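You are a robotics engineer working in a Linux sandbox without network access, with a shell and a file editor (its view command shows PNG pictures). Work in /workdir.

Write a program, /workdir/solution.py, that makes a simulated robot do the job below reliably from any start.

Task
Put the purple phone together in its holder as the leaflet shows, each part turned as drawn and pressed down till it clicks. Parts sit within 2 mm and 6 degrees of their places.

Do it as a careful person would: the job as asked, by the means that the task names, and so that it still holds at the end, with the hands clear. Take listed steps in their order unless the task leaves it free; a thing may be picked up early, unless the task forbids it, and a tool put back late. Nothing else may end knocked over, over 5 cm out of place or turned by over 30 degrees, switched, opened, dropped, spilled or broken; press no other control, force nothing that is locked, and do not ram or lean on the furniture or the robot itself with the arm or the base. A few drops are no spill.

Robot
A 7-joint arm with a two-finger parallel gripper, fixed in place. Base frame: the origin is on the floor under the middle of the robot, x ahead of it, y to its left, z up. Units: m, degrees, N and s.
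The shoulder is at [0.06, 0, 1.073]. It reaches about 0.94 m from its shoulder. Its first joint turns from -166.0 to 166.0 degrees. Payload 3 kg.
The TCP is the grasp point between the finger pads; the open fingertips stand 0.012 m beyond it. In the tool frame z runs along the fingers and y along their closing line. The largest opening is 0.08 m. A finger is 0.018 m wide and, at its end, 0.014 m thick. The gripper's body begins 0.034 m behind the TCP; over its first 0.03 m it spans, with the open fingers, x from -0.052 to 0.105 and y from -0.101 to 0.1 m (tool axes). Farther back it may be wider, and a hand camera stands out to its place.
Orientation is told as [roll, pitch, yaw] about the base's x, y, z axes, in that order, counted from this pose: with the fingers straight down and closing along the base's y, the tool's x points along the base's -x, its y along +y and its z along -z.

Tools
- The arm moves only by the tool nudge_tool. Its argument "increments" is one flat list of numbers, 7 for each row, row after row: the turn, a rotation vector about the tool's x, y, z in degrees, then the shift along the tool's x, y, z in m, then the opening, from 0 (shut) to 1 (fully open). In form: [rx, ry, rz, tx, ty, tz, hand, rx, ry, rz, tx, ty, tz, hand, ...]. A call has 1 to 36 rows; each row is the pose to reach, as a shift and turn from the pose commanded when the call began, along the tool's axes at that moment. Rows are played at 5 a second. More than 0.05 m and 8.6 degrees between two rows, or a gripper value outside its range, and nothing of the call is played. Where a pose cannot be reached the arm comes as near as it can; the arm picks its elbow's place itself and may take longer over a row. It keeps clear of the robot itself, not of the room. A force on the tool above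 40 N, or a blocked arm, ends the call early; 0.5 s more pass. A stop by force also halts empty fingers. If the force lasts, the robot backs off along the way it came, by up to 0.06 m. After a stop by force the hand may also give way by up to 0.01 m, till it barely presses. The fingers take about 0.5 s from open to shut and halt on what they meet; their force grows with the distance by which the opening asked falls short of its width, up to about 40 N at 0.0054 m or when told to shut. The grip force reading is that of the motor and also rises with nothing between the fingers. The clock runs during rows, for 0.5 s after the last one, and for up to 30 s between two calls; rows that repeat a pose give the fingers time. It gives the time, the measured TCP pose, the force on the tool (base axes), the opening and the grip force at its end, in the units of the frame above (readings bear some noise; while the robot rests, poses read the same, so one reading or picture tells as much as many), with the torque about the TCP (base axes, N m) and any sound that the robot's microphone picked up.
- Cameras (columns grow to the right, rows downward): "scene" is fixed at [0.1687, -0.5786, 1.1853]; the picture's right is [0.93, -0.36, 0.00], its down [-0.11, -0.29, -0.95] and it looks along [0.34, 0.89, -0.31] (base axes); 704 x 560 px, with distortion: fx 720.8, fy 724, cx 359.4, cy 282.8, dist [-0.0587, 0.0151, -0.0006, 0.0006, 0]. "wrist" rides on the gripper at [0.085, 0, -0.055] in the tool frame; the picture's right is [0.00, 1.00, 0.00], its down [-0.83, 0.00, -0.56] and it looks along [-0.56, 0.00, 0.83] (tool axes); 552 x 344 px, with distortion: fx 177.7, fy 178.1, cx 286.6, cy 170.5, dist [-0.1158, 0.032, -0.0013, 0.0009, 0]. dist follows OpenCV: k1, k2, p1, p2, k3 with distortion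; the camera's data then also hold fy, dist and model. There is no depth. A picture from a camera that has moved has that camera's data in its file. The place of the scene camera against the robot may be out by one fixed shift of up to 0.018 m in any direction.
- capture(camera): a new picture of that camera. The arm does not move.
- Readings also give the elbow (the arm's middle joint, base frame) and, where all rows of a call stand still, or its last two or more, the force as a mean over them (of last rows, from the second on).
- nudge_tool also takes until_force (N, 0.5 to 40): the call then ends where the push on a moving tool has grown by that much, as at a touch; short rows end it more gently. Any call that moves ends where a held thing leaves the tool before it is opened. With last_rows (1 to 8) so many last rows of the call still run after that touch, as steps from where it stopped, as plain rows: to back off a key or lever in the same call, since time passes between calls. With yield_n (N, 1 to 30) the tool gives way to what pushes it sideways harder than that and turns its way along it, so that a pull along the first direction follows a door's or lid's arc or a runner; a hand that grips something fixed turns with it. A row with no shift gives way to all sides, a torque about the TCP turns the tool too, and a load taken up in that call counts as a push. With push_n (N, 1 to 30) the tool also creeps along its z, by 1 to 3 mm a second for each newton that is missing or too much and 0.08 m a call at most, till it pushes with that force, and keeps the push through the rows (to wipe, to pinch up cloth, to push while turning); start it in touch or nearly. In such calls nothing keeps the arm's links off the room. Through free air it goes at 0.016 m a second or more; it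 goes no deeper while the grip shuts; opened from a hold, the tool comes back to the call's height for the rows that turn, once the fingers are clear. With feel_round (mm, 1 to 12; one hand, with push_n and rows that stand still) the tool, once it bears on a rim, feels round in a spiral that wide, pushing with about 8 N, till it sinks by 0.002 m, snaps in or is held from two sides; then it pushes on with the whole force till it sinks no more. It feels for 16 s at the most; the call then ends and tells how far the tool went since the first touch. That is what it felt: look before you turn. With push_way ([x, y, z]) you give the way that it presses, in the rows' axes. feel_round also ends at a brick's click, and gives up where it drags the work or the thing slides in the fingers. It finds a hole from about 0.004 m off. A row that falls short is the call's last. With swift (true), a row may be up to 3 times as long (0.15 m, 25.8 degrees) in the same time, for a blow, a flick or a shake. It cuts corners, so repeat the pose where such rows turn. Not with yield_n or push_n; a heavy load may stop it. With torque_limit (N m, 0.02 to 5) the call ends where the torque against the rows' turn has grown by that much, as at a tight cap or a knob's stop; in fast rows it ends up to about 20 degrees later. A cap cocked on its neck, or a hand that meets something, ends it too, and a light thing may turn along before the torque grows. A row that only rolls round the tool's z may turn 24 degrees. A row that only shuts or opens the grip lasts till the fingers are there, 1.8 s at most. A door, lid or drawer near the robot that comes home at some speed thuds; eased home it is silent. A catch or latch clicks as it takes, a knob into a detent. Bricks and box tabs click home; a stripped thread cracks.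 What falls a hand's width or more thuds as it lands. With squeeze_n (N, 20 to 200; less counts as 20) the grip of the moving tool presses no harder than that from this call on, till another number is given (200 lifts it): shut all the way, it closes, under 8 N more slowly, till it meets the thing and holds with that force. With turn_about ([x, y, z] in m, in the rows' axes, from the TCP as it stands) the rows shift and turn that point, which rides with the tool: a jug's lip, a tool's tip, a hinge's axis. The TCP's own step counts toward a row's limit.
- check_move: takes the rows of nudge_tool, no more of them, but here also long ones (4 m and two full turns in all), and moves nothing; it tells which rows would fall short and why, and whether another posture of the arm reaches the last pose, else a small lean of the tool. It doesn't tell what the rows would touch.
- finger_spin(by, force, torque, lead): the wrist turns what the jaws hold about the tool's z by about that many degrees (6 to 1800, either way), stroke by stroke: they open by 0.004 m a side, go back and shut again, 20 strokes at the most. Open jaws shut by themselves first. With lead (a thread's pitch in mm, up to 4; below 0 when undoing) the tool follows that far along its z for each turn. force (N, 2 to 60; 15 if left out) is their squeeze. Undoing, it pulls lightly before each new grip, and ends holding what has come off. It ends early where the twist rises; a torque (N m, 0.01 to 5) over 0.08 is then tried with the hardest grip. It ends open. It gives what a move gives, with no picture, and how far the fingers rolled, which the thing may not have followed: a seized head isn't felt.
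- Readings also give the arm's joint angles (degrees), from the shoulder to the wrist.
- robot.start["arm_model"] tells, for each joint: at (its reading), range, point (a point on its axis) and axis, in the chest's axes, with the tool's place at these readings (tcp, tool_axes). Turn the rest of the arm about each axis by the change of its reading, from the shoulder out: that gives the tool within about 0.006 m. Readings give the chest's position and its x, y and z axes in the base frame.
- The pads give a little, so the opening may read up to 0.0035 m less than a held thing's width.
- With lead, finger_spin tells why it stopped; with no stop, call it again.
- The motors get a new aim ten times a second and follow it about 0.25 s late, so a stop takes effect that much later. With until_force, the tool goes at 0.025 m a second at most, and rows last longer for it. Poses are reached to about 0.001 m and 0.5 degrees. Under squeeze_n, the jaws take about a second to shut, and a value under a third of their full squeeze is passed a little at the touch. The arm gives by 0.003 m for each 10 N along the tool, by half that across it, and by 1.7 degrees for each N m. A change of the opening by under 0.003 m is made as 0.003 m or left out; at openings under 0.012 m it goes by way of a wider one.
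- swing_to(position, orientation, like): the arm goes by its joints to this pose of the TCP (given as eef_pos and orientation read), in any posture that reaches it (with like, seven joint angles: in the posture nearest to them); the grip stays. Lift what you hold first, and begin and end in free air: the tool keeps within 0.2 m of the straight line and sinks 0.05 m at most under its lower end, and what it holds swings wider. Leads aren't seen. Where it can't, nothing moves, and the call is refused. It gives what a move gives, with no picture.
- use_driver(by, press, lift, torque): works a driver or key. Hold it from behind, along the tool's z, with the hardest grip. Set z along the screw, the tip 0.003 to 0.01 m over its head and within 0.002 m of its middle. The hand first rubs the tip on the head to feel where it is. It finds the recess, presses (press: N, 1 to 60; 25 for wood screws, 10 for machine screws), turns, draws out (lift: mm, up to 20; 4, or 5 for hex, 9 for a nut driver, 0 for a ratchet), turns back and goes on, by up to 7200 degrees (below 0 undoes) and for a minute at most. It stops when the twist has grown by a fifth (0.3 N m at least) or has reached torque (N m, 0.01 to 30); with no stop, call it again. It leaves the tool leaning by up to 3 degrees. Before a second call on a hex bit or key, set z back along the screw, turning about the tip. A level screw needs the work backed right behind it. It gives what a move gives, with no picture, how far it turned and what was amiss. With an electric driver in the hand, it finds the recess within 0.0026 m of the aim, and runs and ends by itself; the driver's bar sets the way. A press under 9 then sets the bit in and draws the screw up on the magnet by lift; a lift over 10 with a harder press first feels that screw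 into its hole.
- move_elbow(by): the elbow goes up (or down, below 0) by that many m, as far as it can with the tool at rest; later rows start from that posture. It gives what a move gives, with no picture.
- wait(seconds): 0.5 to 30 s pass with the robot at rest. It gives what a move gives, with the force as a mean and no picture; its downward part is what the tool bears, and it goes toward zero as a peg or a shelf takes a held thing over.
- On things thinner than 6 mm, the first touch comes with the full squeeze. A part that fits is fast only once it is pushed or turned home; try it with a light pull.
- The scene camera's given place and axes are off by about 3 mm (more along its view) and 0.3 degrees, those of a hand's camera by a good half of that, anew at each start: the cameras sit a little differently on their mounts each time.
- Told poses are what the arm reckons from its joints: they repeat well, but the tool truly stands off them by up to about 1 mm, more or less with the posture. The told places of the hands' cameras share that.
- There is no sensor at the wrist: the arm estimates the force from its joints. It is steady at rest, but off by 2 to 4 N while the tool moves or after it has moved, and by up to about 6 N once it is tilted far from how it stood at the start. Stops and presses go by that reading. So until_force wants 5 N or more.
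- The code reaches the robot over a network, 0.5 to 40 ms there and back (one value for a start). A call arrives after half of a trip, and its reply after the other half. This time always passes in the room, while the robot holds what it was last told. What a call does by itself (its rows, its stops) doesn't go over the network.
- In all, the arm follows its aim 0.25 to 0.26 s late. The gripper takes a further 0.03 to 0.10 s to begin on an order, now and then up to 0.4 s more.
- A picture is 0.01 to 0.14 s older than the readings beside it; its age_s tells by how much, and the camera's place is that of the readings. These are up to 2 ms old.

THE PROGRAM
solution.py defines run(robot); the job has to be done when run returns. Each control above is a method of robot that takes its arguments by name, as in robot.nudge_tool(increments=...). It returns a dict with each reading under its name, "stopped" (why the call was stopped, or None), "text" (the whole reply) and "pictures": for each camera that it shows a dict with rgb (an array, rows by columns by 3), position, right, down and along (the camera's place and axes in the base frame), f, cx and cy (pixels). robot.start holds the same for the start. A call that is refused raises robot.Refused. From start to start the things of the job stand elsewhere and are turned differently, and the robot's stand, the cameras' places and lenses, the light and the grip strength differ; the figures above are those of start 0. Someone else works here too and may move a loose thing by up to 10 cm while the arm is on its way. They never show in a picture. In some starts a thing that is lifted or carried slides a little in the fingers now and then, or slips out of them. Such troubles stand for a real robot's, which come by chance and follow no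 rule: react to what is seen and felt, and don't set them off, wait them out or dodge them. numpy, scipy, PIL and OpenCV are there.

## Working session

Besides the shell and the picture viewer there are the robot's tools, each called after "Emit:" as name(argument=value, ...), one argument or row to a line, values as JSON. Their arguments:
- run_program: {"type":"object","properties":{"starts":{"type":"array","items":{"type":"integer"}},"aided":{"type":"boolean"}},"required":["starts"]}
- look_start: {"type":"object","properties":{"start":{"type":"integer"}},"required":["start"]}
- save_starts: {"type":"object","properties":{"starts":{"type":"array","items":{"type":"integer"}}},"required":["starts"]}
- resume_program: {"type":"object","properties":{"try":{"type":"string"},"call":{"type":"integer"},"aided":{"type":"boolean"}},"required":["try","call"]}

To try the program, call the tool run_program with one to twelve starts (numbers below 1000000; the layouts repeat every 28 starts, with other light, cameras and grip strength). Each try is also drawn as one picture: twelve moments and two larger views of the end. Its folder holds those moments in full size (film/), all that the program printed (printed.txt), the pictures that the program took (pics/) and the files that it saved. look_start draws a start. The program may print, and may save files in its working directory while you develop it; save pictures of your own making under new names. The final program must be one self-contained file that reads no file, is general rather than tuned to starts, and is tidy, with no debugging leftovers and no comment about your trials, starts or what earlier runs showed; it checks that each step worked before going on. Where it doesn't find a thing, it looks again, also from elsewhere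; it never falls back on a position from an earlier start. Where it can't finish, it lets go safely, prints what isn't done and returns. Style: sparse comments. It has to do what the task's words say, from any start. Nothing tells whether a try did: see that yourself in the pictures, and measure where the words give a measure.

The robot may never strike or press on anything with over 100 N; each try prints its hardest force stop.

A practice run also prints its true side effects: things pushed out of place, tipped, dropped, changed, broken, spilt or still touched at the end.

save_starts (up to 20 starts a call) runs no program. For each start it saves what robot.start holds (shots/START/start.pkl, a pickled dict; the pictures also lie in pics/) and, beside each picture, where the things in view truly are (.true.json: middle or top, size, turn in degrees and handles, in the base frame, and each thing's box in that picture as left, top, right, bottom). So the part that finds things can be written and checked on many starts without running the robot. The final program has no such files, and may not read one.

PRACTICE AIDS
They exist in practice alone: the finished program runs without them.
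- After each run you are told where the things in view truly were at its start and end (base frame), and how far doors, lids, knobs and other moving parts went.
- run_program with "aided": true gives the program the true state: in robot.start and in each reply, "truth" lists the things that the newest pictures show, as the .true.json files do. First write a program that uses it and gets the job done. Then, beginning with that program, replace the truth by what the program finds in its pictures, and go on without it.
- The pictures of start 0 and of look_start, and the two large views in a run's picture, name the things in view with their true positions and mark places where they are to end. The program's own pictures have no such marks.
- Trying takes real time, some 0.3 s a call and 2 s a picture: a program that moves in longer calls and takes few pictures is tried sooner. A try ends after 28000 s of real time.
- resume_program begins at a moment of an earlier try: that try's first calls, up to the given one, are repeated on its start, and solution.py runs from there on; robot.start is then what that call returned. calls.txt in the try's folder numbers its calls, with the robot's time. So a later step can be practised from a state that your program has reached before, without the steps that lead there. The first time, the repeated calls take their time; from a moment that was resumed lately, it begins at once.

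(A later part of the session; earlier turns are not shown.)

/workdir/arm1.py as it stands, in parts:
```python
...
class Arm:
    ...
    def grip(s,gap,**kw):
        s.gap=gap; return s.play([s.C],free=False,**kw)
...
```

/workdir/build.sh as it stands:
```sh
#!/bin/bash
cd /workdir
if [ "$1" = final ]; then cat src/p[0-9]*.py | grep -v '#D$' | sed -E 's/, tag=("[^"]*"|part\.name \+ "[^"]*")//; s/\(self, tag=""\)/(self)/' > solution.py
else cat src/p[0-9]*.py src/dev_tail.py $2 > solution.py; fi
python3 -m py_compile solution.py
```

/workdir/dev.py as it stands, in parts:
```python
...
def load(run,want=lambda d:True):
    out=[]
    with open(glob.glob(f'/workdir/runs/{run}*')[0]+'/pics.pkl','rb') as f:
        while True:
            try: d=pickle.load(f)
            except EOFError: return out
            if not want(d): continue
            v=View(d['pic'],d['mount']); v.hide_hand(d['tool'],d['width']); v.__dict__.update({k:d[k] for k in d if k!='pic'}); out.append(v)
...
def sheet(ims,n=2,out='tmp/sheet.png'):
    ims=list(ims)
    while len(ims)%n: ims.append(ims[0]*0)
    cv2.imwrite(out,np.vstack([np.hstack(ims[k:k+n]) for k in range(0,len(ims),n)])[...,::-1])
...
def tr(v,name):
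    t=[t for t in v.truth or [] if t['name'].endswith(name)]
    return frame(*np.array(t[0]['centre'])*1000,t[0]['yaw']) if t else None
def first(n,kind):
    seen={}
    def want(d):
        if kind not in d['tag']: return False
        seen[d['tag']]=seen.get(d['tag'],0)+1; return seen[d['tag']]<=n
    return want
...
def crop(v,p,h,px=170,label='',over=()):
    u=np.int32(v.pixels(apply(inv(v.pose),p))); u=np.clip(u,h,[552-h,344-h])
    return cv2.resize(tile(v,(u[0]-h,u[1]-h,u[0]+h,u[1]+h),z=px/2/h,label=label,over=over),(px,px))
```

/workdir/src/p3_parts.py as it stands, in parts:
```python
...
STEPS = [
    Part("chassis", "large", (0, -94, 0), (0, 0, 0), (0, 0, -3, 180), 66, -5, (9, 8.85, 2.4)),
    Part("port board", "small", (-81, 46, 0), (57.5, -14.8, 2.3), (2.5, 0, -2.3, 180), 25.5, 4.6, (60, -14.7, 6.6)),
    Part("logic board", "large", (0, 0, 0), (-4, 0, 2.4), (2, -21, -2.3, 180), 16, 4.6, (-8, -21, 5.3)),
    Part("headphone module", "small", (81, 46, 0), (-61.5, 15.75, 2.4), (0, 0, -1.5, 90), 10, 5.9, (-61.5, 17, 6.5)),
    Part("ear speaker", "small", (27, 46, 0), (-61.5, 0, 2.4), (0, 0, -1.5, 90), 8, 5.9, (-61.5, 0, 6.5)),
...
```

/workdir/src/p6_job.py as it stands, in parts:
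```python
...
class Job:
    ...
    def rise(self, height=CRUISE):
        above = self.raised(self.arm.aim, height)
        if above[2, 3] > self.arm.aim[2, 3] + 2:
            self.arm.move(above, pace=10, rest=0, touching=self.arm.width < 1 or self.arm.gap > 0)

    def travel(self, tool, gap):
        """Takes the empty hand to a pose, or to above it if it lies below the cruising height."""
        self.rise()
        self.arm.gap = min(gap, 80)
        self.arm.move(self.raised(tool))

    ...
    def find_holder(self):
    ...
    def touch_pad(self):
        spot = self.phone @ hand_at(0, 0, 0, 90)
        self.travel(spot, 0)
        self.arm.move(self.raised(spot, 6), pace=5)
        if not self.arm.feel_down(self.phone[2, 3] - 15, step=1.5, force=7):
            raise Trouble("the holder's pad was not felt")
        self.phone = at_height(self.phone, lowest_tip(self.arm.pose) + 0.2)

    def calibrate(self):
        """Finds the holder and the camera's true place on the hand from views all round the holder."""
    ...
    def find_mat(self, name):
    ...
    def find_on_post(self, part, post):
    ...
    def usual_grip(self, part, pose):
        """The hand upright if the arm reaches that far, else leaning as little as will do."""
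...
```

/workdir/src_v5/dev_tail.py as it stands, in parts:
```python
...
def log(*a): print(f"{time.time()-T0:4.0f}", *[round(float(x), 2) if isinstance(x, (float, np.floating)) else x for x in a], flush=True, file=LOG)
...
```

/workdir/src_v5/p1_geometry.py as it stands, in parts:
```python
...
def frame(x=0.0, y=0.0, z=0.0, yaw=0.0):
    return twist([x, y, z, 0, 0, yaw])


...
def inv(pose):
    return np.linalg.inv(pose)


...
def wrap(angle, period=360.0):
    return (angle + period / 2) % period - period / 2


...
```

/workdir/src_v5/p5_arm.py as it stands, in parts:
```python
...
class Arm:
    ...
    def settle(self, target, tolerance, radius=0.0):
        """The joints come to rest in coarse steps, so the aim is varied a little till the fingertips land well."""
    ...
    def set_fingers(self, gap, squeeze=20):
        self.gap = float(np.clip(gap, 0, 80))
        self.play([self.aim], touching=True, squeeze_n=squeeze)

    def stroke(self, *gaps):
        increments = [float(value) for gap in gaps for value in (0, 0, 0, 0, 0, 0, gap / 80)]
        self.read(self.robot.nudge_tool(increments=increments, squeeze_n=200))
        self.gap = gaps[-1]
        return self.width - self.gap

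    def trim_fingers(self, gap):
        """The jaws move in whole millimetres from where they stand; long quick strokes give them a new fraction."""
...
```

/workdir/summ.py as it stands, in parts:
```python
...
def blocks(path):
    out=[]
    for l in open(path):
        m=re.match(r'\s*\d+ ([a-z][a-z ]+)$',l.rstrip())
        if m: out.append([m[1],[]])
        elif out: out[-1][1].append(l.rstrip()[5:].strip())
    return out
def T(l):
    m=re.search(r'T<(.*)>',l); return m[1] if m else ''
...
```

```bash
cd /workdir; python3 summ.py 055; python3 summ.py 055_start67 memory 3500
```

```text
== runs/055_start66
speaker  gave 40N gave CLICK
micro si SLIP@255 -78 -4 y3 t0 f+ g3.1U CLICK
== runs/055_start67
speaker  gave gave gave gave gave 40N CLICK
memory c notheld@306 -120 2 y1 t102 F+ g3.7 notheld@306 -128 -9 y4 t180 F+ slid@-16 17 -0 y1 t180 F+ slid@-7 0 0 y-0 t180 F+ slid@-2 0 0 y-0 t180 F+ g1.8 notheld@327 -131 -9 y2 t179 F+ g2.0 notheld@327 -131 -9 y3 t178 F+ slid@-2 4 0 y0 t18
== runs/055_start68
link boa notheld@180 -165 -3 y177 t95 f+! F- g4.9 notheld@179 -165 -4 y0 t90 F- F- f-! F- F- g4.9 notheld@179 -165 -4 y0 t90 F- f-! F- F- g5.3 notheld@179 -165 -4 y0 t90 f-! F- F- g5.2 notheld@179 -165 -4 y0 t90 F- F- F- F- F- f+! f-! f-! 
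== runs/055_start69
speaker  gave gave gave gave gave gave CLICK
pouch ba gave CLICK
antenna  SLIP@ f? g4.7U CLICK
charging CLICK 40N
== runs/055_start84
micro si SLIP@95 -81 -14 y-176 t180 F+ slid@0 -10 -0 y-180 t180 F+ slid@-2 -1 -0 y180 t180 F+ slid@1 0 -0 y179 t180 F+ slid@-2 -0 -0 y180 t180 F+ slid@-0 -8 -0 y179 t180 F+ slid@1 -2 -0 y180 t180 F+ slid@-7 0 -0 y-178 t180 F+ slid@-0 0 -0 
== runs/055_start85
ear spea gave CLICK
coin mot SLIP@58 23 3 y8 t0
pouch ba SLIP@130 58 -7 y3 t3 f+ g5.5U CLICK
== runs/055_start86
long shi gave gave gave gave gave gave CLICK
link boa notheld@180 -134 4 y-175 t90 f+! f+! F- f-! f-! f-! f-! f-! f-! f-! F- f-! F- F- g2.3 notheld@180 -134 4 y49 t90 F- f-! F- F- g5.8 notheld@180 -134 4 y49 t90 F- F- F- f-! F- g12. notheld@180 -134 4 y49 t90 F- f-! g3.6 back(11 -1 -
pouch ba GIVEUP
== runs/055_start87
speaker  gave gave gave 40N CLICK
back she noclick f? CLICK
== runs/055_start88
speaker  gave 40N gave CLICK
square s gave gave CLICK
== runs/055_start89
headphon gave gave CLICK
speaker  gave gave CLICK
back she g6.2U CLICK
== runs/055_start90
speaker  gave CLICK
antenna  gave CLICK
== runs/055_start91
speaker  gave CLICK
pouch ba gave CLICK
charging CLICK 40N
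== runs/055_start67
search [2.  1.5 0.  0. ] 0.96
refine [ 1.96  1.4   0.53 -0.66] 0.85 T<0.4 0.2 -0.2 y1 t0>
gripped 11 7.6 11.2 T<0.4 -1.8 5.0 y0 t102>
TROUBLE the memory card is not held by its sides T<306.9 -120.1 2.5 y1 t102>
changes [(308.0, -117.0, 39), (306.0, -129.0, 39), (307.0, -117.0, 30), (303.0, -118.0, 18), (267.0, -85.0, 11)] T<306.9 -125.1 -6.5 y5 t131>
close [ 305.87 -125.7    -8.      7.09] [0.78, 0.83] T<1.1 0.4 1.5 y-2 t131>
locate None [ 306.81 -125.83   -5.51    7.76] 10.49 mat L 0.84 F 0.16 S 0.22 False False C 0.64 T<0.2 0.7 -1.0 y-3 t131>
locate [15.  11.   0.8  0.   0.7] [ 306.72 -125.74   -5.72    6.39] 15.4 mat L 0.89 F 0.0 S 0.25 False False C 0.69 T<0.3 0.6 -0.8 y-1 t131>
fitted True [ 306.72 -125.74   -5.72    6.39] 15.4 0.61 T<0.3 0.6 -0.8 y-1 t131>
weighed 0.86 39.81
free grip [ 0.17  3.84 -2.71 -5.41 -0.92 90.9 ] 15 3.74 False
felt 0.53 True
gripped 15 10.8 15.3 T<-0.1 -2.4 -3.8 y-2 t180>
TROUBLE the memory card is not held by its sides T<306.9 -128.1 -9.5 y4 t180>
changes [(306.0, -132.0, 146), (309.0, -118.0, 47), (305.0, -118.0, 30), (306.0, -123.0, 18), (259.0, -119.0, 19)] T<305.9 -128.1 -10.5 y4 t180>
close [ 306.98 -127.81   -8.      7.09] [0.91, 0.95] T<-1.1 -0.2 -2.5 y-3 t180>
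locate None [ 306.25 -127.95  -10.47    4.53] 0.0 mat L 0.91 F 0.5 S 0.62 False False C 0.75 T<-0.3 -0.2 -0.0 y-1 t180>
locate [15.  11.   0.8  0.   0.7] [ 306.25 -127.95  -10.48    4.51] 0.0 mat L 0.95 F 0.0 S 0.61 False False C 0.87 T<-0.3 -0.2 -0.0 y-0 t180>
fitted True [ 306.25 -127.95  -10.48    4.51] 0.0 0.81 T<-0.3 -0.2 -0.0 y-0 t180>
weighed 0.94 146.3
slid [ 21.4  -23.79   0.    -3.02] to [ 329.46 -149.98  -10.48    1.49] T<-16.1 17.3 -0.0 y1 t180>
changes [(312.0, -138.0, 173), (309.0, -118.0, 48), (306.0, -118.0, 30), (330.0, -157.0, 18), (337.0, -170.0, 15)] T<312.9 -133.1 -10.5 y2 t180>
close [ 313.49 -133.54   -8.      0.63] [0.91, 0.94] T<-0.6 0.4 -2.5 y1 t180>
locate None [ 313.57 -133.62  -10.03    3.25] 0.0 mat L 0.9 F 0.38 S 0.63 False True C 0.75 T<-0.6 0.5 -0.5 y-1 t180>
locate [15.  11.   0.8  0.   0.7] [ 313.58 -133.64  -10.05    3.65] 0.0 mat L 0.93 F 0.0 S 0.61 False True C 0.86 T<-0.6 0.6 -0.4 y-2 t180>
fitted True [ 313.58 -133.64  -10.8     3.65] 0.0 0.81 T<-0.6 0.6 0.3 y-2 t180>
weighed 1.06 173.08
slid [17.99 -0.67  0.   -2.14] to [ 331.57 -133.16  -10.8     1.51] T<-7.7 0.2 0.3 y-0 t180>
changes [(323.0, -136.0, 167), (309.0, -118.0, 50), (306.0, -118.0, 30), (332.0, -133.0, 18), (337.0, -169.0, 13)] T<323.9 -133.1 -10.5 y1 t180>
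close [ 323.98 -132.77   -8.      0.63] [0.92, 0.96] T<-0.1 -0.4 -2.5 y0 t180>
locate None [ 323.73 -132.85  -10.3     1.58] 0.0 mat L 0.91 F 0.45 S 0.69 False True C 0.76 T<0.2 -0.3 -0.2 y-1 t180>
locate [15.  11.   0.8  0.   0.7] [ 323.73 -132.86  -10.28    1.58] 0.0 mat L 0.95 F 0.0 S 0.68 False True C 0.87 T<0.2 -0.3 -0.2 y-1 t180>
fitted True [ 323.73 -132.86  -10.8     1.58] 0.0 0.83 T<0.2 -0.3 0.3 y-1 t180>
weighed 1.08 167.7
slid [ 8.   -0.02  0.   -0.1 ] to [ 331.73 -132.66  -10.8     1.49] T<-2.8 0.6 0.3 y-0 t180>
changes [(331.0, -136.0, 165), (309.0, -118.0, 48), (306.0, -118.0, 30), (339.0, -133.0, 18), (336.0, -161.0, 12)] T<328.9 -132.1 -10.5 y1 t180>
close [ 329.17 -132.11   -8.      0.63] [0.89, 0.92] T<-0.3 -0.0 -2.5 y0 t180>
locate None [ 328.54 -132.26  -10.42    1.25] 0.0 mat L 0.88 F 0.41 S 0.65 False False C 0.73 T<0.4 0.1 -0.1 y-0 t180>
locate [15.  11.   0.8  0.   0.7] [ 328.55 -132.25  -10.46    1.26] 0.0 mat L 0.91 F 0.0 S 0.63 False False C 0.85 T<0.4 0.1 -
```

```bash
cd /workdir && python3 summ.py 055_start68 link 4000; python3 summ.py 055_start84 sim 2500
```

```text
== runs/055_start68
search [-0. -1.  0. -0.] 0.98
refine [ 0.07 -0.9   0.14  0.13] 0.93 T<0.4 0.4 -0.1 y0 t0>
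gripped 15 12.2 15.0 T<-5.6 1.4 -1.4 y177 t95>
TROUBLE the link board is not held by its sides T<180.5 -165.3 -3.8 y177 t95>
changes [(187.0, -164.0, 46), (186.0, -167.0, 30), (186.0, -170.0, 18), (255.0, -298.0, 22), (20.0, -47.0, 30)] T<179.5 -165.3 -4.8 y0 t90>
close [ 181.3  -165.57    3.      0.63] [0.79, 0.71, 0.69, 0.62] T<-1.8 0.3 -7.8 y-1 t90>
locate None [ 178.53 -165.4    -3.93   -4.45] 9.85 silver L 0.75 F 0.81 S 0.22 False False C -0.3 T<0.9 0.2 -0.9 y5 t90>
locate [15.  11.   0.5  0.   2.3] [ 177.32 -165.     -7.44   87.77] 12.72 mat L 0.7 F 0.0 S 0.04 False False C -0.3 T<-0.2 -2.2 2.6 y-88 t90>
locate [ 2.3 11.   0.3  0.  15. ] [ 185.83 -180.83   -2.68  -89.56] 12.85 mat L 0.38 F 0.0 S 0.04 False False C -0.3 T<-15.6 -6.2 -2.1 y90 t90>
locate [15.   2.3  0.3  0.  11. ] [ 200.2  -183.15   11.25    0.55] 10.5 mat L 0.49 F 0.0 S 0.01 False False C -0.3 T<-20.5 18.1 -16.0 y-0 t90>
fitted False [ 178.53 -165.4    -3.93   -4.45] 9.85 0.2 T<0.9 0.2 -0.9 y5 t90>
weighed 0.45 46.34
close [ 255.04 -294.6     3.     71.6 ] [0.16, 0.23, 0.16, 0.15] T<98.9 112.5 -7.8 y-71 t90>
weighed 0.0 22.24
close [ 21.97 -48.93   3.     1.87] [0.28, 0.61, 0.61, 0.67] T<153.6 -121.4 -7.8 y-2 t90>
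locate [15.  11.   0.5  0.   2.3] [ 19.03 -38.08  -3.19   0.29] 8.93 silver L 0.56 F 0.0 S 0.15 False False C 0.54 T<159.8 -128.0 -1.6 y-0 t90>
locate [ 2.3 11.   0.3  0.  15. ] [  4.88 -48.54  10.1   89.69] 0.0 silver L 0.5 F 0.0 S 0.09 False False C 0.47 T<-115.8 -175.2 -14.9 y-90 t90>
locate [15.   2.3  0.3  0.  11. ] [ 18.24 -46.84   8.74   1.05] 8.46 silver L 0.15 F 0.0 S 0.13 False False C 0.41 T<159.0 -121.4 -13.5 y-1 t90>
fitted True [ 19.03 -38.08  -3.19   0.29] 8.93 0.43 T<159.8 -128.0 -1.6 y-0 t90>
weighed 0.65 30.07
free grip [  0.16  -9.64  -0.49 -14.25 -18.07 -89.  ] 15 4.93 False
felt -0.21 True
gripped 15 0.0 15.0 T<159.8 -128.0 -1.6 y-0 t90>
TROUBLE the link board is not held by its sides T<179.5 -165.3 -4.8 y0 t90>
changes [(-12.0, -27.0, 31), (-27.0, -27.0, 33), (20.0, -46.0, 18), (-46.0, -27.0, 22), (-17.0, -8.0, 16)] T<179.5 -165.3 -4.8 y0 t90>
close [-16.84 -39.87 -13.8    0.63] [0.43, 0.56, 0.52, 0.53] T<194.9 -127.6 9.0 y-1 t90>
locate None [-38.97 -19.64   4.64  93.17] 0.0 mat L 0.48 F 0.08 S 0.03 False False C -0.3 T<-157.5 -210.1 -9.4 y-93 t90>
locate [15.  11.   0.5  0.   2.3] [ -8.79 -38.26  -3.47  -0.33] 9.3 table L 0.51 F 0.0 S 0.13 False False C -0.05 T<189.0 -125.9 -1.3 y0 t90>
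locate [ 2.3 11.   0.3  0.  15. ] [-17.63 -26.43 -10.55  90.3 ] 9.79 table L 0.56 F 0.0 S 0.22 True False C 0.29 T<-139.9 -196.4 5.7 y-90 t90>
locate [15.   2.3  0.3  0.  11. ] [-12.67 -13.18   2.11  -1.33] 10.92 table L 0.46 F 0.0 S 0.1 False False C -0.3 T<195.6 -147.6 -6.9 y1 t90>
fitted True [ -8.79 -38.26  -3.47  -0.33] 9.3 0.17 T<189.0 -125.9 -1.3 y0 t90>
weighed 0.4 31.6
close [  3.17 -48.79   3.     1.87] [0.28, 0.62, 0.61, 0.67] T<172.4 -122.2 -7.8 y-2 t90>
locate [15.  11.   0.5  0.   2.3] [ 13.69 -38.01  -4.4   -0.55] 12.37 silver L 0.57 F 0.0 S 0.12 False False C 0.53 T<167.0 -125.6 -0.4 y1 t90>
locate [ 2.3 11.   0.3  0.  15. ] [  2.79 -48.12   9.59  89.18] 0.0 silver L 0.5 F 0.0 S 0.17 False False C 0.4 T<-114.6 -178.4 -14.4 y-89 t90>
locate [15.   2.3  0.3  0.  11. ] [ -8.71 -48.98  -3.07  -0.66] 0.0 silver L 0.44 F 0.0 S 0.27 False False C 0.18 T<189.5 -114.1 -1.7 y1 t90>
fitted True [ 13.69 -38.01  -4.4   -0.55] 12.37 0.42 T<167.0 -125.6 -0.4 y1 t90>
weighed 0.42 0
close [ 34.43  -3.29 -13.8    0.63] [0.34, 0.61, 0.52, 0.51] T<143.3 -163.6 9.0 y-1 t90>
locate None [ 48.4  -20.97   1.21   0.29] 0.0 mat L 0.34 F 0.0 S 0.21 False False C -0.3 T<130.3 -145.0 -6.0 y-0 t90>
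locate [15.  11.   0.5  0.   2.3] [38.07 -3.24 -1.42  0.82] 6.84 table L 0.6 F 0.0 S 0.18 True False C 0.24 T<139.1 -164.0 -3.4 y-1 t90>
locate [ 2.3 11.   0.3  0.  15. ] [ 35.38  -7.07 -12.57  90.04] 0.0 table L 0.37 F 0.0 S 0.2 True False C 0.26 T<-158.3 -144.0 7.8 y-9
== runs/055_start84
search [-0.5 -1.   0.  -0. ] 0.97
refine [-0.28 -1.06  0.19  0.39] 0.82 T<-0.1 -0.5 -0.8 y0 t0>
gripped 12 11.0 12.4 T<-0.1 -0.5 -0.9 y0 t0>
>> stopped in row 10: the held thing left the tool; the command None [] [0.2, -0.4, -1.2] [37.7, 31.6, -9.4, 123.9, 12.5, 25.1, -75.2]
TROUBLE stopped in row 10: the held thing left the tool; the commanded pose is now the measured one T<95.2 -81.4 -14.4 y-176 t180>
changes [(91.0, -83.0, 101), (104.0, -87.0, 55), (105.0, -69.0, 18), (52.0, -27.0, 21), (29.0, -27.0, 22)] T<95.2 -81.4 -14.4 y-176 t180>
close [ 95.09 -80.94 -13.8    7.41] [0.89, 0.98] T<0.1 -0.5 -0.6 y177 t180>
locate None [ 95.44 -83.14 -12.89  93.32] 0.0 silver L 0.84 F 0.94 S 0.35 False True C 0.55 T<1.8 0.1 -1.5 y91 t180>
locate [15.  12.   0.8  0.   0.7] [ 95.02 -80.91 -13.85   4.25] 0.0 table L 0.97 F 0.0 S 0.9 False True C 0.82 T<0.2 -0.5 -0.5 y180 t180>
fitted True [ 95.02 -80.91 -13.8    4.25] 0.0 0.89 T<0.2 -0.5 -0.6 y180 t180>
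weighed 1.14 101.21
slid [-0.07 14.    0.    0.29] to [ 93.91 -66.95 -13.8    4.54] T<0.5 -10.5 -0.6 y-180 t180>
changes [(90.0, -79.0, 103), (105.0, -84.0, 59), (94.0, -67.0, 18), (262.0, -99.0, 52), (51.0, -16.0, 11)] T<95.2 -77.4 -14.4 y-175 t180>
close [ 94.93 -77.32 -13.8    7.41] [0.9, 0.97] T<0.3 -0.1 -0.6 y178 t180>
locate None [ 94.8  -75.19 -12.38 -87.11] 0.0 silver L 0.84 F 0.94 S 0.39 False True C 0.58 T<2.2 0.3 -2.0 y-88 t180>
locate [15.  12.   0.8  0.   0.7] [ 94.74 -77.36 -13.75   4.84] 0.0 table L 0.97 F 0.0 S 0.91 False True C 0.83 T<0.5 -0.1 -0.6 y-180 t180>
fitted True [ 94.74 -77.36 -13.8    4.84] 0.0 0.9 T<0.5 -0.1 -0.6 y-180 t180>
weighed 1.15 103.35
slid [11.39 11.23  0.   -0.41] to [105.14 -65.21 -13.8    4.43] T<-2.0 -1.0 -0.6 y180 t180>
changes [(98.0, -69.0, 95), (112.0, -73.0, 56), (95.0, -73.0, 18), (29.0, -27.0, 18), (261.0, -100.0, 51)] T<103.2 -66.4 -14.4 y-176 t180>
close [103.19 -66.56 -13.8    7.41] [0.89, 0.97] T<0.1 0.2 -0.6 y177 t180>
locate None [103.56 -64.31 -11.85 -86.34] 0.0 silver L 0.84 F 0.94 S 0.37 False True C 0.59 T<2.1 -0.5 -2.6 y-90 t180>
locate [15.  12.   0.8  0.   0.7] [103.42 -66.34 -13.54   3.91] 0.0 table L 0.97 F 0.0 S 0.83 False True C 0.82 T<-0.2 -0.0 -0.9 y-180 t180>
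fitted True [103.42 -66.34 -13.8    3.91] 0.0 0.87 T<-0.2 -0.0 -0.6 y-180 t180>
weighed 1.12 95.94
slid [-18.19 -18.58   0.     0.6 ] to [ 86.53 -86.11 -13.8    4.51] T<1.8 0.6 -0.6 y179 t180>
changes [(83.0, -87.0, 100), (97.0, -91.0, 61), (87.0, -97.0, 18), (262.0, -99.0, 51), (43.0, -6.0, 21)] 
```

```bash
cd /workdir && python3 summ.py 055_start86 memory 1500; python3 summ.py 055_start86 link 1500;  python3 summ.py 055_start86 battery 6000
```

```text
== runs/055_start86
search [0.5 0.5 0.  0. ] 0.98
refine [ 0.88  0.44  1.2  -0.4 ] 0.83 T<-0.6 -0.6 -1.2 y0 t0>
gripped 11 9.9 11.2 T<-0.6 -0.6 0.1 y0 t1>
held 9.9 T<-0.8 0.5 -0.1 y-0 t1>
placed T<0.3 -0.5 1.9 y0 t0>
>> None snap [] [1.2, -0.3, 3.7] [70.6, 36.7, -3.6, 115.0, 4.4, 28.1, -71.3]
press True 1.5/-0 0.6/1 0.6/1 0.3/3 0.2/3 -0.5/4
== runs/055_start86
search [1.5 0.5 0.  0. ] 0.98
refine [1.53 0.15 1.04 0.06] 0.9 T<-0.3 -0.1 -0.0 y-0 t0>
gripped 15 10.4 15.4 T<4.0 -0.5 6.1 y180 t90>
TROUBLE the link board is not held by its sides T<180.4 -134.4 4.2 y-175 t90>
changes [(199.0, -140.0, 55), (176.0, -131.0, 39), (179.0, -134.0, 33), (179.0, -138.0, 33), (178.0, -134.0, 30)] T<180.4 -134.4 4.2 y49 t90>
close [ 179.86 -133.57    3.      7.09] [0.7, 0.65, 0.64, 0.62] T<0.4 -0.9 1.2 y42 t90>
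locate None [ 179.86 -133.23    3.05    8.96] 20.34 silver L 0.68 F 0.71 S 0.18 False False C -0.3 T<0.3 -1.3 1.2 y40 t90>
locate [15.  11.   0.5  0.   2.3] [ 180.95 -133.18   -1.74    2.65] 0.0 mat L 0.56 F 0.0 S 0.02 False False C -0.3 T<-0.7 -1.2 6.0 y46 t90>
locate [ 2.3 11.   0.3  0.  15. ] [ 191.94 -143.39   14.69  -85.59] 0.0 mat L 0.47 F 0.0 S 0.01 False False C -0.3 T<-9.8 -10.9 -10.5 y135 t90>
locate [15.   2.3  0.3  0.  11. ] [ 184.27 -145.59  -16.8     5.87] 0.0 mat L 0.48 F 0.0 S 0.13 True False C 0.31 T<-2.7 11.5 21.0 y43 t90>
fitted False [ 179.86 -133.23    3.05    8.96] 20.34 0.17 T<0.3 -1.3 1.2 y40 t90>
weighed 0.42 39.74
close [ 180.64 -133.61    3.      7.09] [0.79, 0.78, 0.69, 0.6] T<-0.4 -0.8 1.2 y42 t90>
locate None [ 179.98 -133.53    3.15    4.69] 18.18 silver L 0.7 F 0.74 S 0.16 False False C -0.3 T<0.3 -0.9 1.1 y44 t90>
locate [15.  11.   0.5  0.   2.3] [ 179.74 -133.73    4.01  -86.37] 0.0 mat L 0.68 F 0.0 S 0.01 False False C -0.3 T<0.7 0.6 0.2 y135 t90>
locate [ 2.3 11.   0.3  0.  15. ] [ 176.79 -148.23   -6.26  
== runs/055_start86
GIVEUP
```

```bash
cd /workdir && cat > t9.py <<'EOF'
import glob,re,collections,sys
from summ import blocks,T
D=collections.defaultdict(list); SL=collections.Counter(); N=collections.Counter()
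for d in sorted(glob.glob('runs/04[2389]*')+glob.glob('runs/05[1-9]*')):
    try: B=blocks(d+'/log.txt')
    except: continue
    for name,lines in B:
        prev=None
        for i,l in enumerate(lines):
            if l.startswith('gripped') and prev and prev.startswith('refine'):
                w=l.split(); t=T(l).split(); p=T(prev).split()
                if t: D[name].append((int(t[4][1:]),float(w[3])-float(w[1]),float(w[2])-float(w[1]),p[:4],d[5:]))
                N[name]+=1
                nxt=[x for x in lines[i+1:i+4] if 'left the tool' in x and 'INJ' not in x and x.startswith('TROUBLE')]
                SL[name]+=bool(nxt)
            if not l.startswith('settle'): prev=l
for n,v in D.items():
    print('%-17s n=%d slips=%d'%(n,len(v),SL[n]),'tilts>3:',[(a,round(b,1)) for a,b,*_ in v if a>3])
EOF
python3 t9.py
```

```text
chassis           n=48 slips=2 tilts>3: []
port board        n=49 slips=0 tilts>3: [(4, 0.3), (4, 0.3), (4, 0.1), (4, 0.4), (4, 0.1), (4, 0.5), (5, 0.5), (5, 0.5), (4, 0.4), (4, 0.3), (4, 0.4)]
logic board       n=43 slips=0 tilts>3: []
headphone module  n=43 slips=0 tilts>3: [(6, 5.0), (5, 6.2), (5, 4.7), (4, 4.5), (5, 5.2), (4, 5.0), (6, 6.0), (7, 5.0), (11, 5.0), (18, 5.0), (5, 5.7), (8, 5.4), (13, 5.0), (4, 4.6), (4, 4.6), (4, 4.4), (4, 4.7), (4, 6.6)]
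ear speaker       n=41 slips=1 tilts>3: [(15, 3.9), (4, 5.0), (4, 4.5), (9, 4.9), (5, 5.0), (7, 6.0), (11, 4.0), (4, 5.1)]
selfie camera     n=42 slips=0 tilts>3: [(11, 3.7), (15, 4.6), (10, 6.2), (8, 6.4), (4, 6.6), (4, 4.9), (6, 3.9), (4, 6.0), (8, 5.1), (5, 5.0), (4, 5.5), (4, 4.8), (5, 3.9), (8, 6.7), (6, 4.9), (5, 5.0), (8, 5.7), (5, 4.9), (10, 3.8), (8, 5.8), (9, 5.0), (4, 5.2)]
coin motor        n=47 slips=1 tilts>3: [(24, 6.6), (4, 6.0), (10, 6.4), (4, 4.7), (5, 6.6), (4, 6.0), (10, 4.4), (4, 5.4)]
speaker block     n=49 slips=1 tilts>3: [(4, 0.3), (4, 0.3), (8, 0.3)]
square shield     n=42 slips=1 tilts>3: [(6, 0.2), (7, 0.2), (7, 0.3), (4, 0.2), (4, 0.5), (5, 0.2), (6, 0.4), (5, 0.2), (5, 0.4), (4, 0.2), (4, 0.4), (4, 0.5), (8, 0.2), (8, 0.3), (5, 0.3), (4, 0.0), (4, 0.1), (8, 0.2), (7, 0.2), (6, 0.2), (7, 0.2)]
zoom camera       n=42 slips=0 tilts>3: [(5, 4.9), (6, 6.0), (6, 5.5), (6, 4.8), (5, 5.6), (11, 5.0), (10, 4.0), (8, 5.5), (4, 5.2), (12, 5.0), (10, 5.0), (8, 4.7), (4, 4.8)]
wide camera       n=40 slips=1 tilts>3: [(5, 0.2), (5, 0.3), (7, 0.3), (7, -1.2), (5, 0.2), (5, 0.2), (4, 0.2), (4, 0.2), (6, 0.2), (6, 0.2), (5, 0.2), (5, 0.3)]
memory card       n=43 slips=0 tilts>3: [(9, 0.4), (9, 0.3), (9, 0.2), (9, 0.6), (5, 0.5), (4, 0.4), (4, 0.4), (49, 0.2), (11, 0.2), (11, 0.2), (10, 0.2), (99, 0.2), (6, 0.6), (8, 0.2), (6, 0.2), (10, 0.3), (102, 0.2), (10, 0.2)]
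micro sim         n=43 slips=4 tilts>3: [(8, 0.3), (5, 0.2), (9, 0.2), (10, 0.5), (7, 0.2), (4, 0.4), (6, 0.2), (5, 0.2), (5, 0.2), (5, 0.2), (9, 0.2), (10, 0.2), (9, 0.2), (8, 0.2), (11, 0.3), (8, 0.2), (7, 0.3), (9, 0.2)]
long shield       n=40 slips=1 tilts>3: [(8, 0.4), (9, 0.2), (9, 0.4), (9, 0.2), (9, 0.2), (7, 0.2), (10, 0.2), (8, 0.4), (6, 0.2), (10, 0.2), (11, 0.4), (7, 0.2), (7, 0.2), (8, 0.2), (8, 0.4), (6, 0.2)]
link board        n=39 slips=1 tilts>3: [(11, 0.1), (7, 0.1), (7, 0.2), (10, 0.0), (11, 0.2), (5, 0.2), (94, 0.4), (6, 0.1), (5, 0.3), (9, 0.2), (4, 0.3), (9, 0.2), (7, 0.4), (11, 0.0), (5, 0.2), (10, 0.2), (95, 0.0), (9, 0.4), (90, 0.4), (11, 0.4), (8, 0.2)]
pouch battery     n=33 slips=1 tilts>3: []
```

```bash
cd /workdir && cat > t10.py <<'EOF'
from dev import *
ims=[]
for run in ('055_start68','055_start86'):
    vs=load(run,first(3,'link board inspect'))
    for v in vs:
        t=tr(v,'link board'); ims.append(crop(v,t[:3,3],36,px=360,label=run[-2:]))
vs=load('055_start68',first(2,'link board find_on'))
for v in vs: ims.append(crop(v,tr(v,'link board')[:3,3],40,px=360,label='post'))
vs=load('055_start86',first(2,'link board find_on'))
ims.append(crop(vs[1],tr(vs[1],'link board')[:3,3],40,px=360,label='post'))
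sheet(ims,3)
EOF
python3 t10.py
```

```text
(no output)
```

View /workdir/tmp/sheet.png

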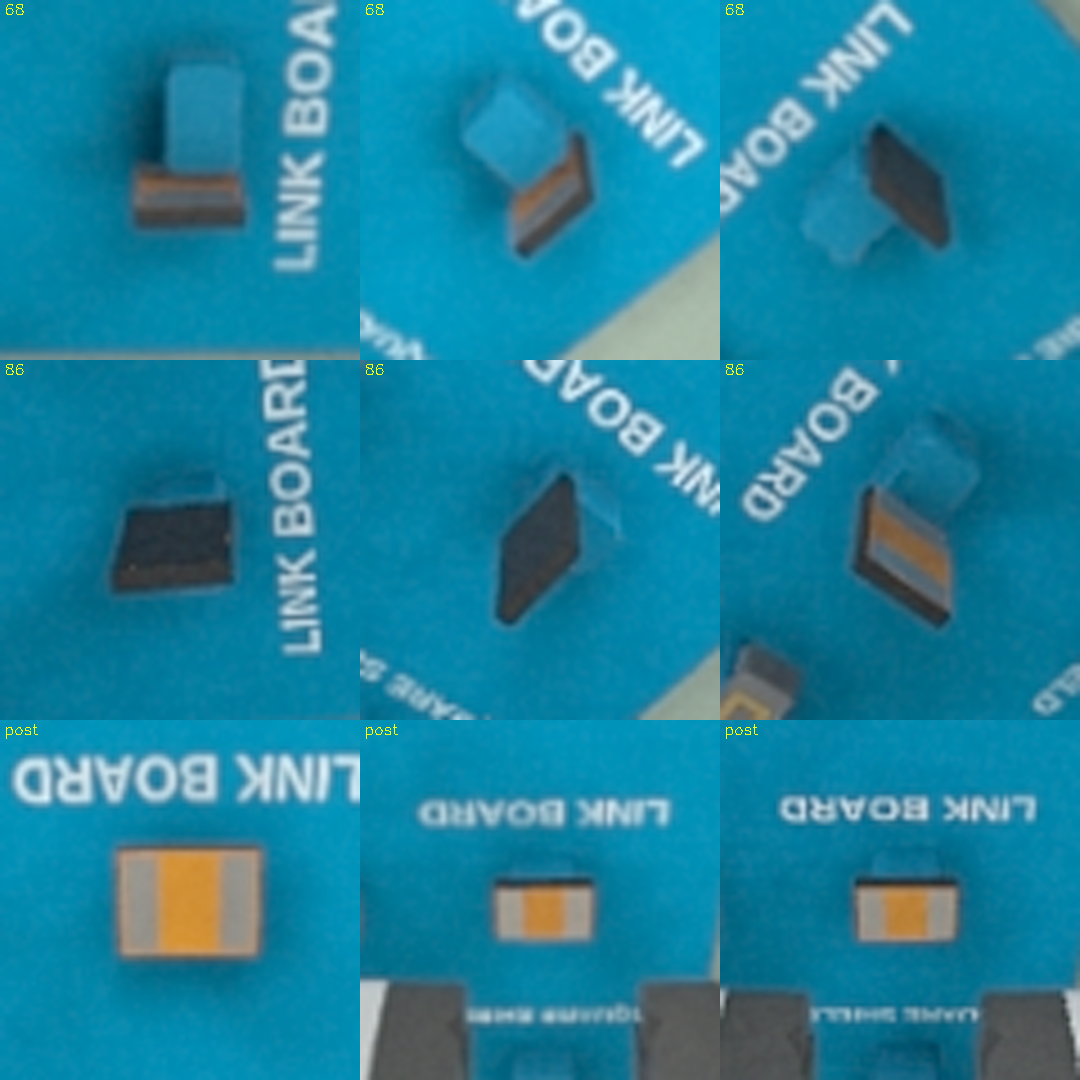

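```bash
cd /workdir && cat > x26.py <<'EOF'
def tilt_now(name):
    t = [t for t in TRUTH.get("now") or [] if t["name"].endswith(name)]
    return (t[0]["tilt"], np.array(t[0]["centre"]) * 1000, t[0]["yaw"]) if t else (999, np.zeros(3), 0)
def xrun(s):
    s.find_holder(); s.touch_pad(); s.calibrate(); s.find_mat("small")
    rng = np.random.default_rng(int(abs(s.mount[0, 3]) * 1e5))
    P = {p.name: p for p in STEPS}
    for name in ("link board", "memory card", "micro sim"):
        base = P[name]; h = base.grip[3]; z = base.grip[2]; w = base.width; other = {15: 11}.get(w, 15)
        off = lambda d: (0, -d) if h == 90 else (-d, 0)
        conds = dict(B=((0, 0, z, h), w), C=((0, 0, z - 1, h), w), D=((0, 0, z, 270 - h), other), F=((*off(1.5), z, h), w))
        post = s.post(base); alive = True
        for block in rng.permutation(list("BCDF") * 3):
            part = replace(base, grip=conds[block][0], width=conds[block][1])
            pose = s.find_on_post(part, post)
            if pose is None: log("LOST", name); break
            # steer the part back towards the middle of its post
            for k in range(4):
                e = frame(*rng.normal(0, 0.2, 2), 0, rng.normal(0, 0.5)); home = inv(pose) @ post
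                tool = s.usual_grip(part, pose @ e); arm = s.arm
                t0 = tilt_now(name)
                s.travel(tool, round(part.width) + 5); arm.trim_fingers(part.width + 5.27); arm.settle(tool, 0.4)
                arm.stroke(arm.width - 5); w1 = arm.width; t1 = tilt_now(name); arm.set_fingers(0); w2 = arm.width; t2 = tilt_now(name)
                arm.set_fingers(max(12.5, arm.width + 5)); t3 = tilt_now(name)
                log("TRIAL", name.split()[0], block, "%.1f %.1f" % (w1 - part.width, w2 - part.width), t1[0], t2[0], t3[0], np.round(t3[1] - t0[1]), wrap(t3[2] - t0[2]))
                if t3[0] > 5: alive = False; break
                if np.linalg.norm((t3[1] - t0[1])[:2]) > 1.5: break
                pose = pose @ e if False else pose
            s.rise()
            if not alive: break
Job.run = xrun
EOF
./build.sh dev x26.py
```

```text
(no output)
```

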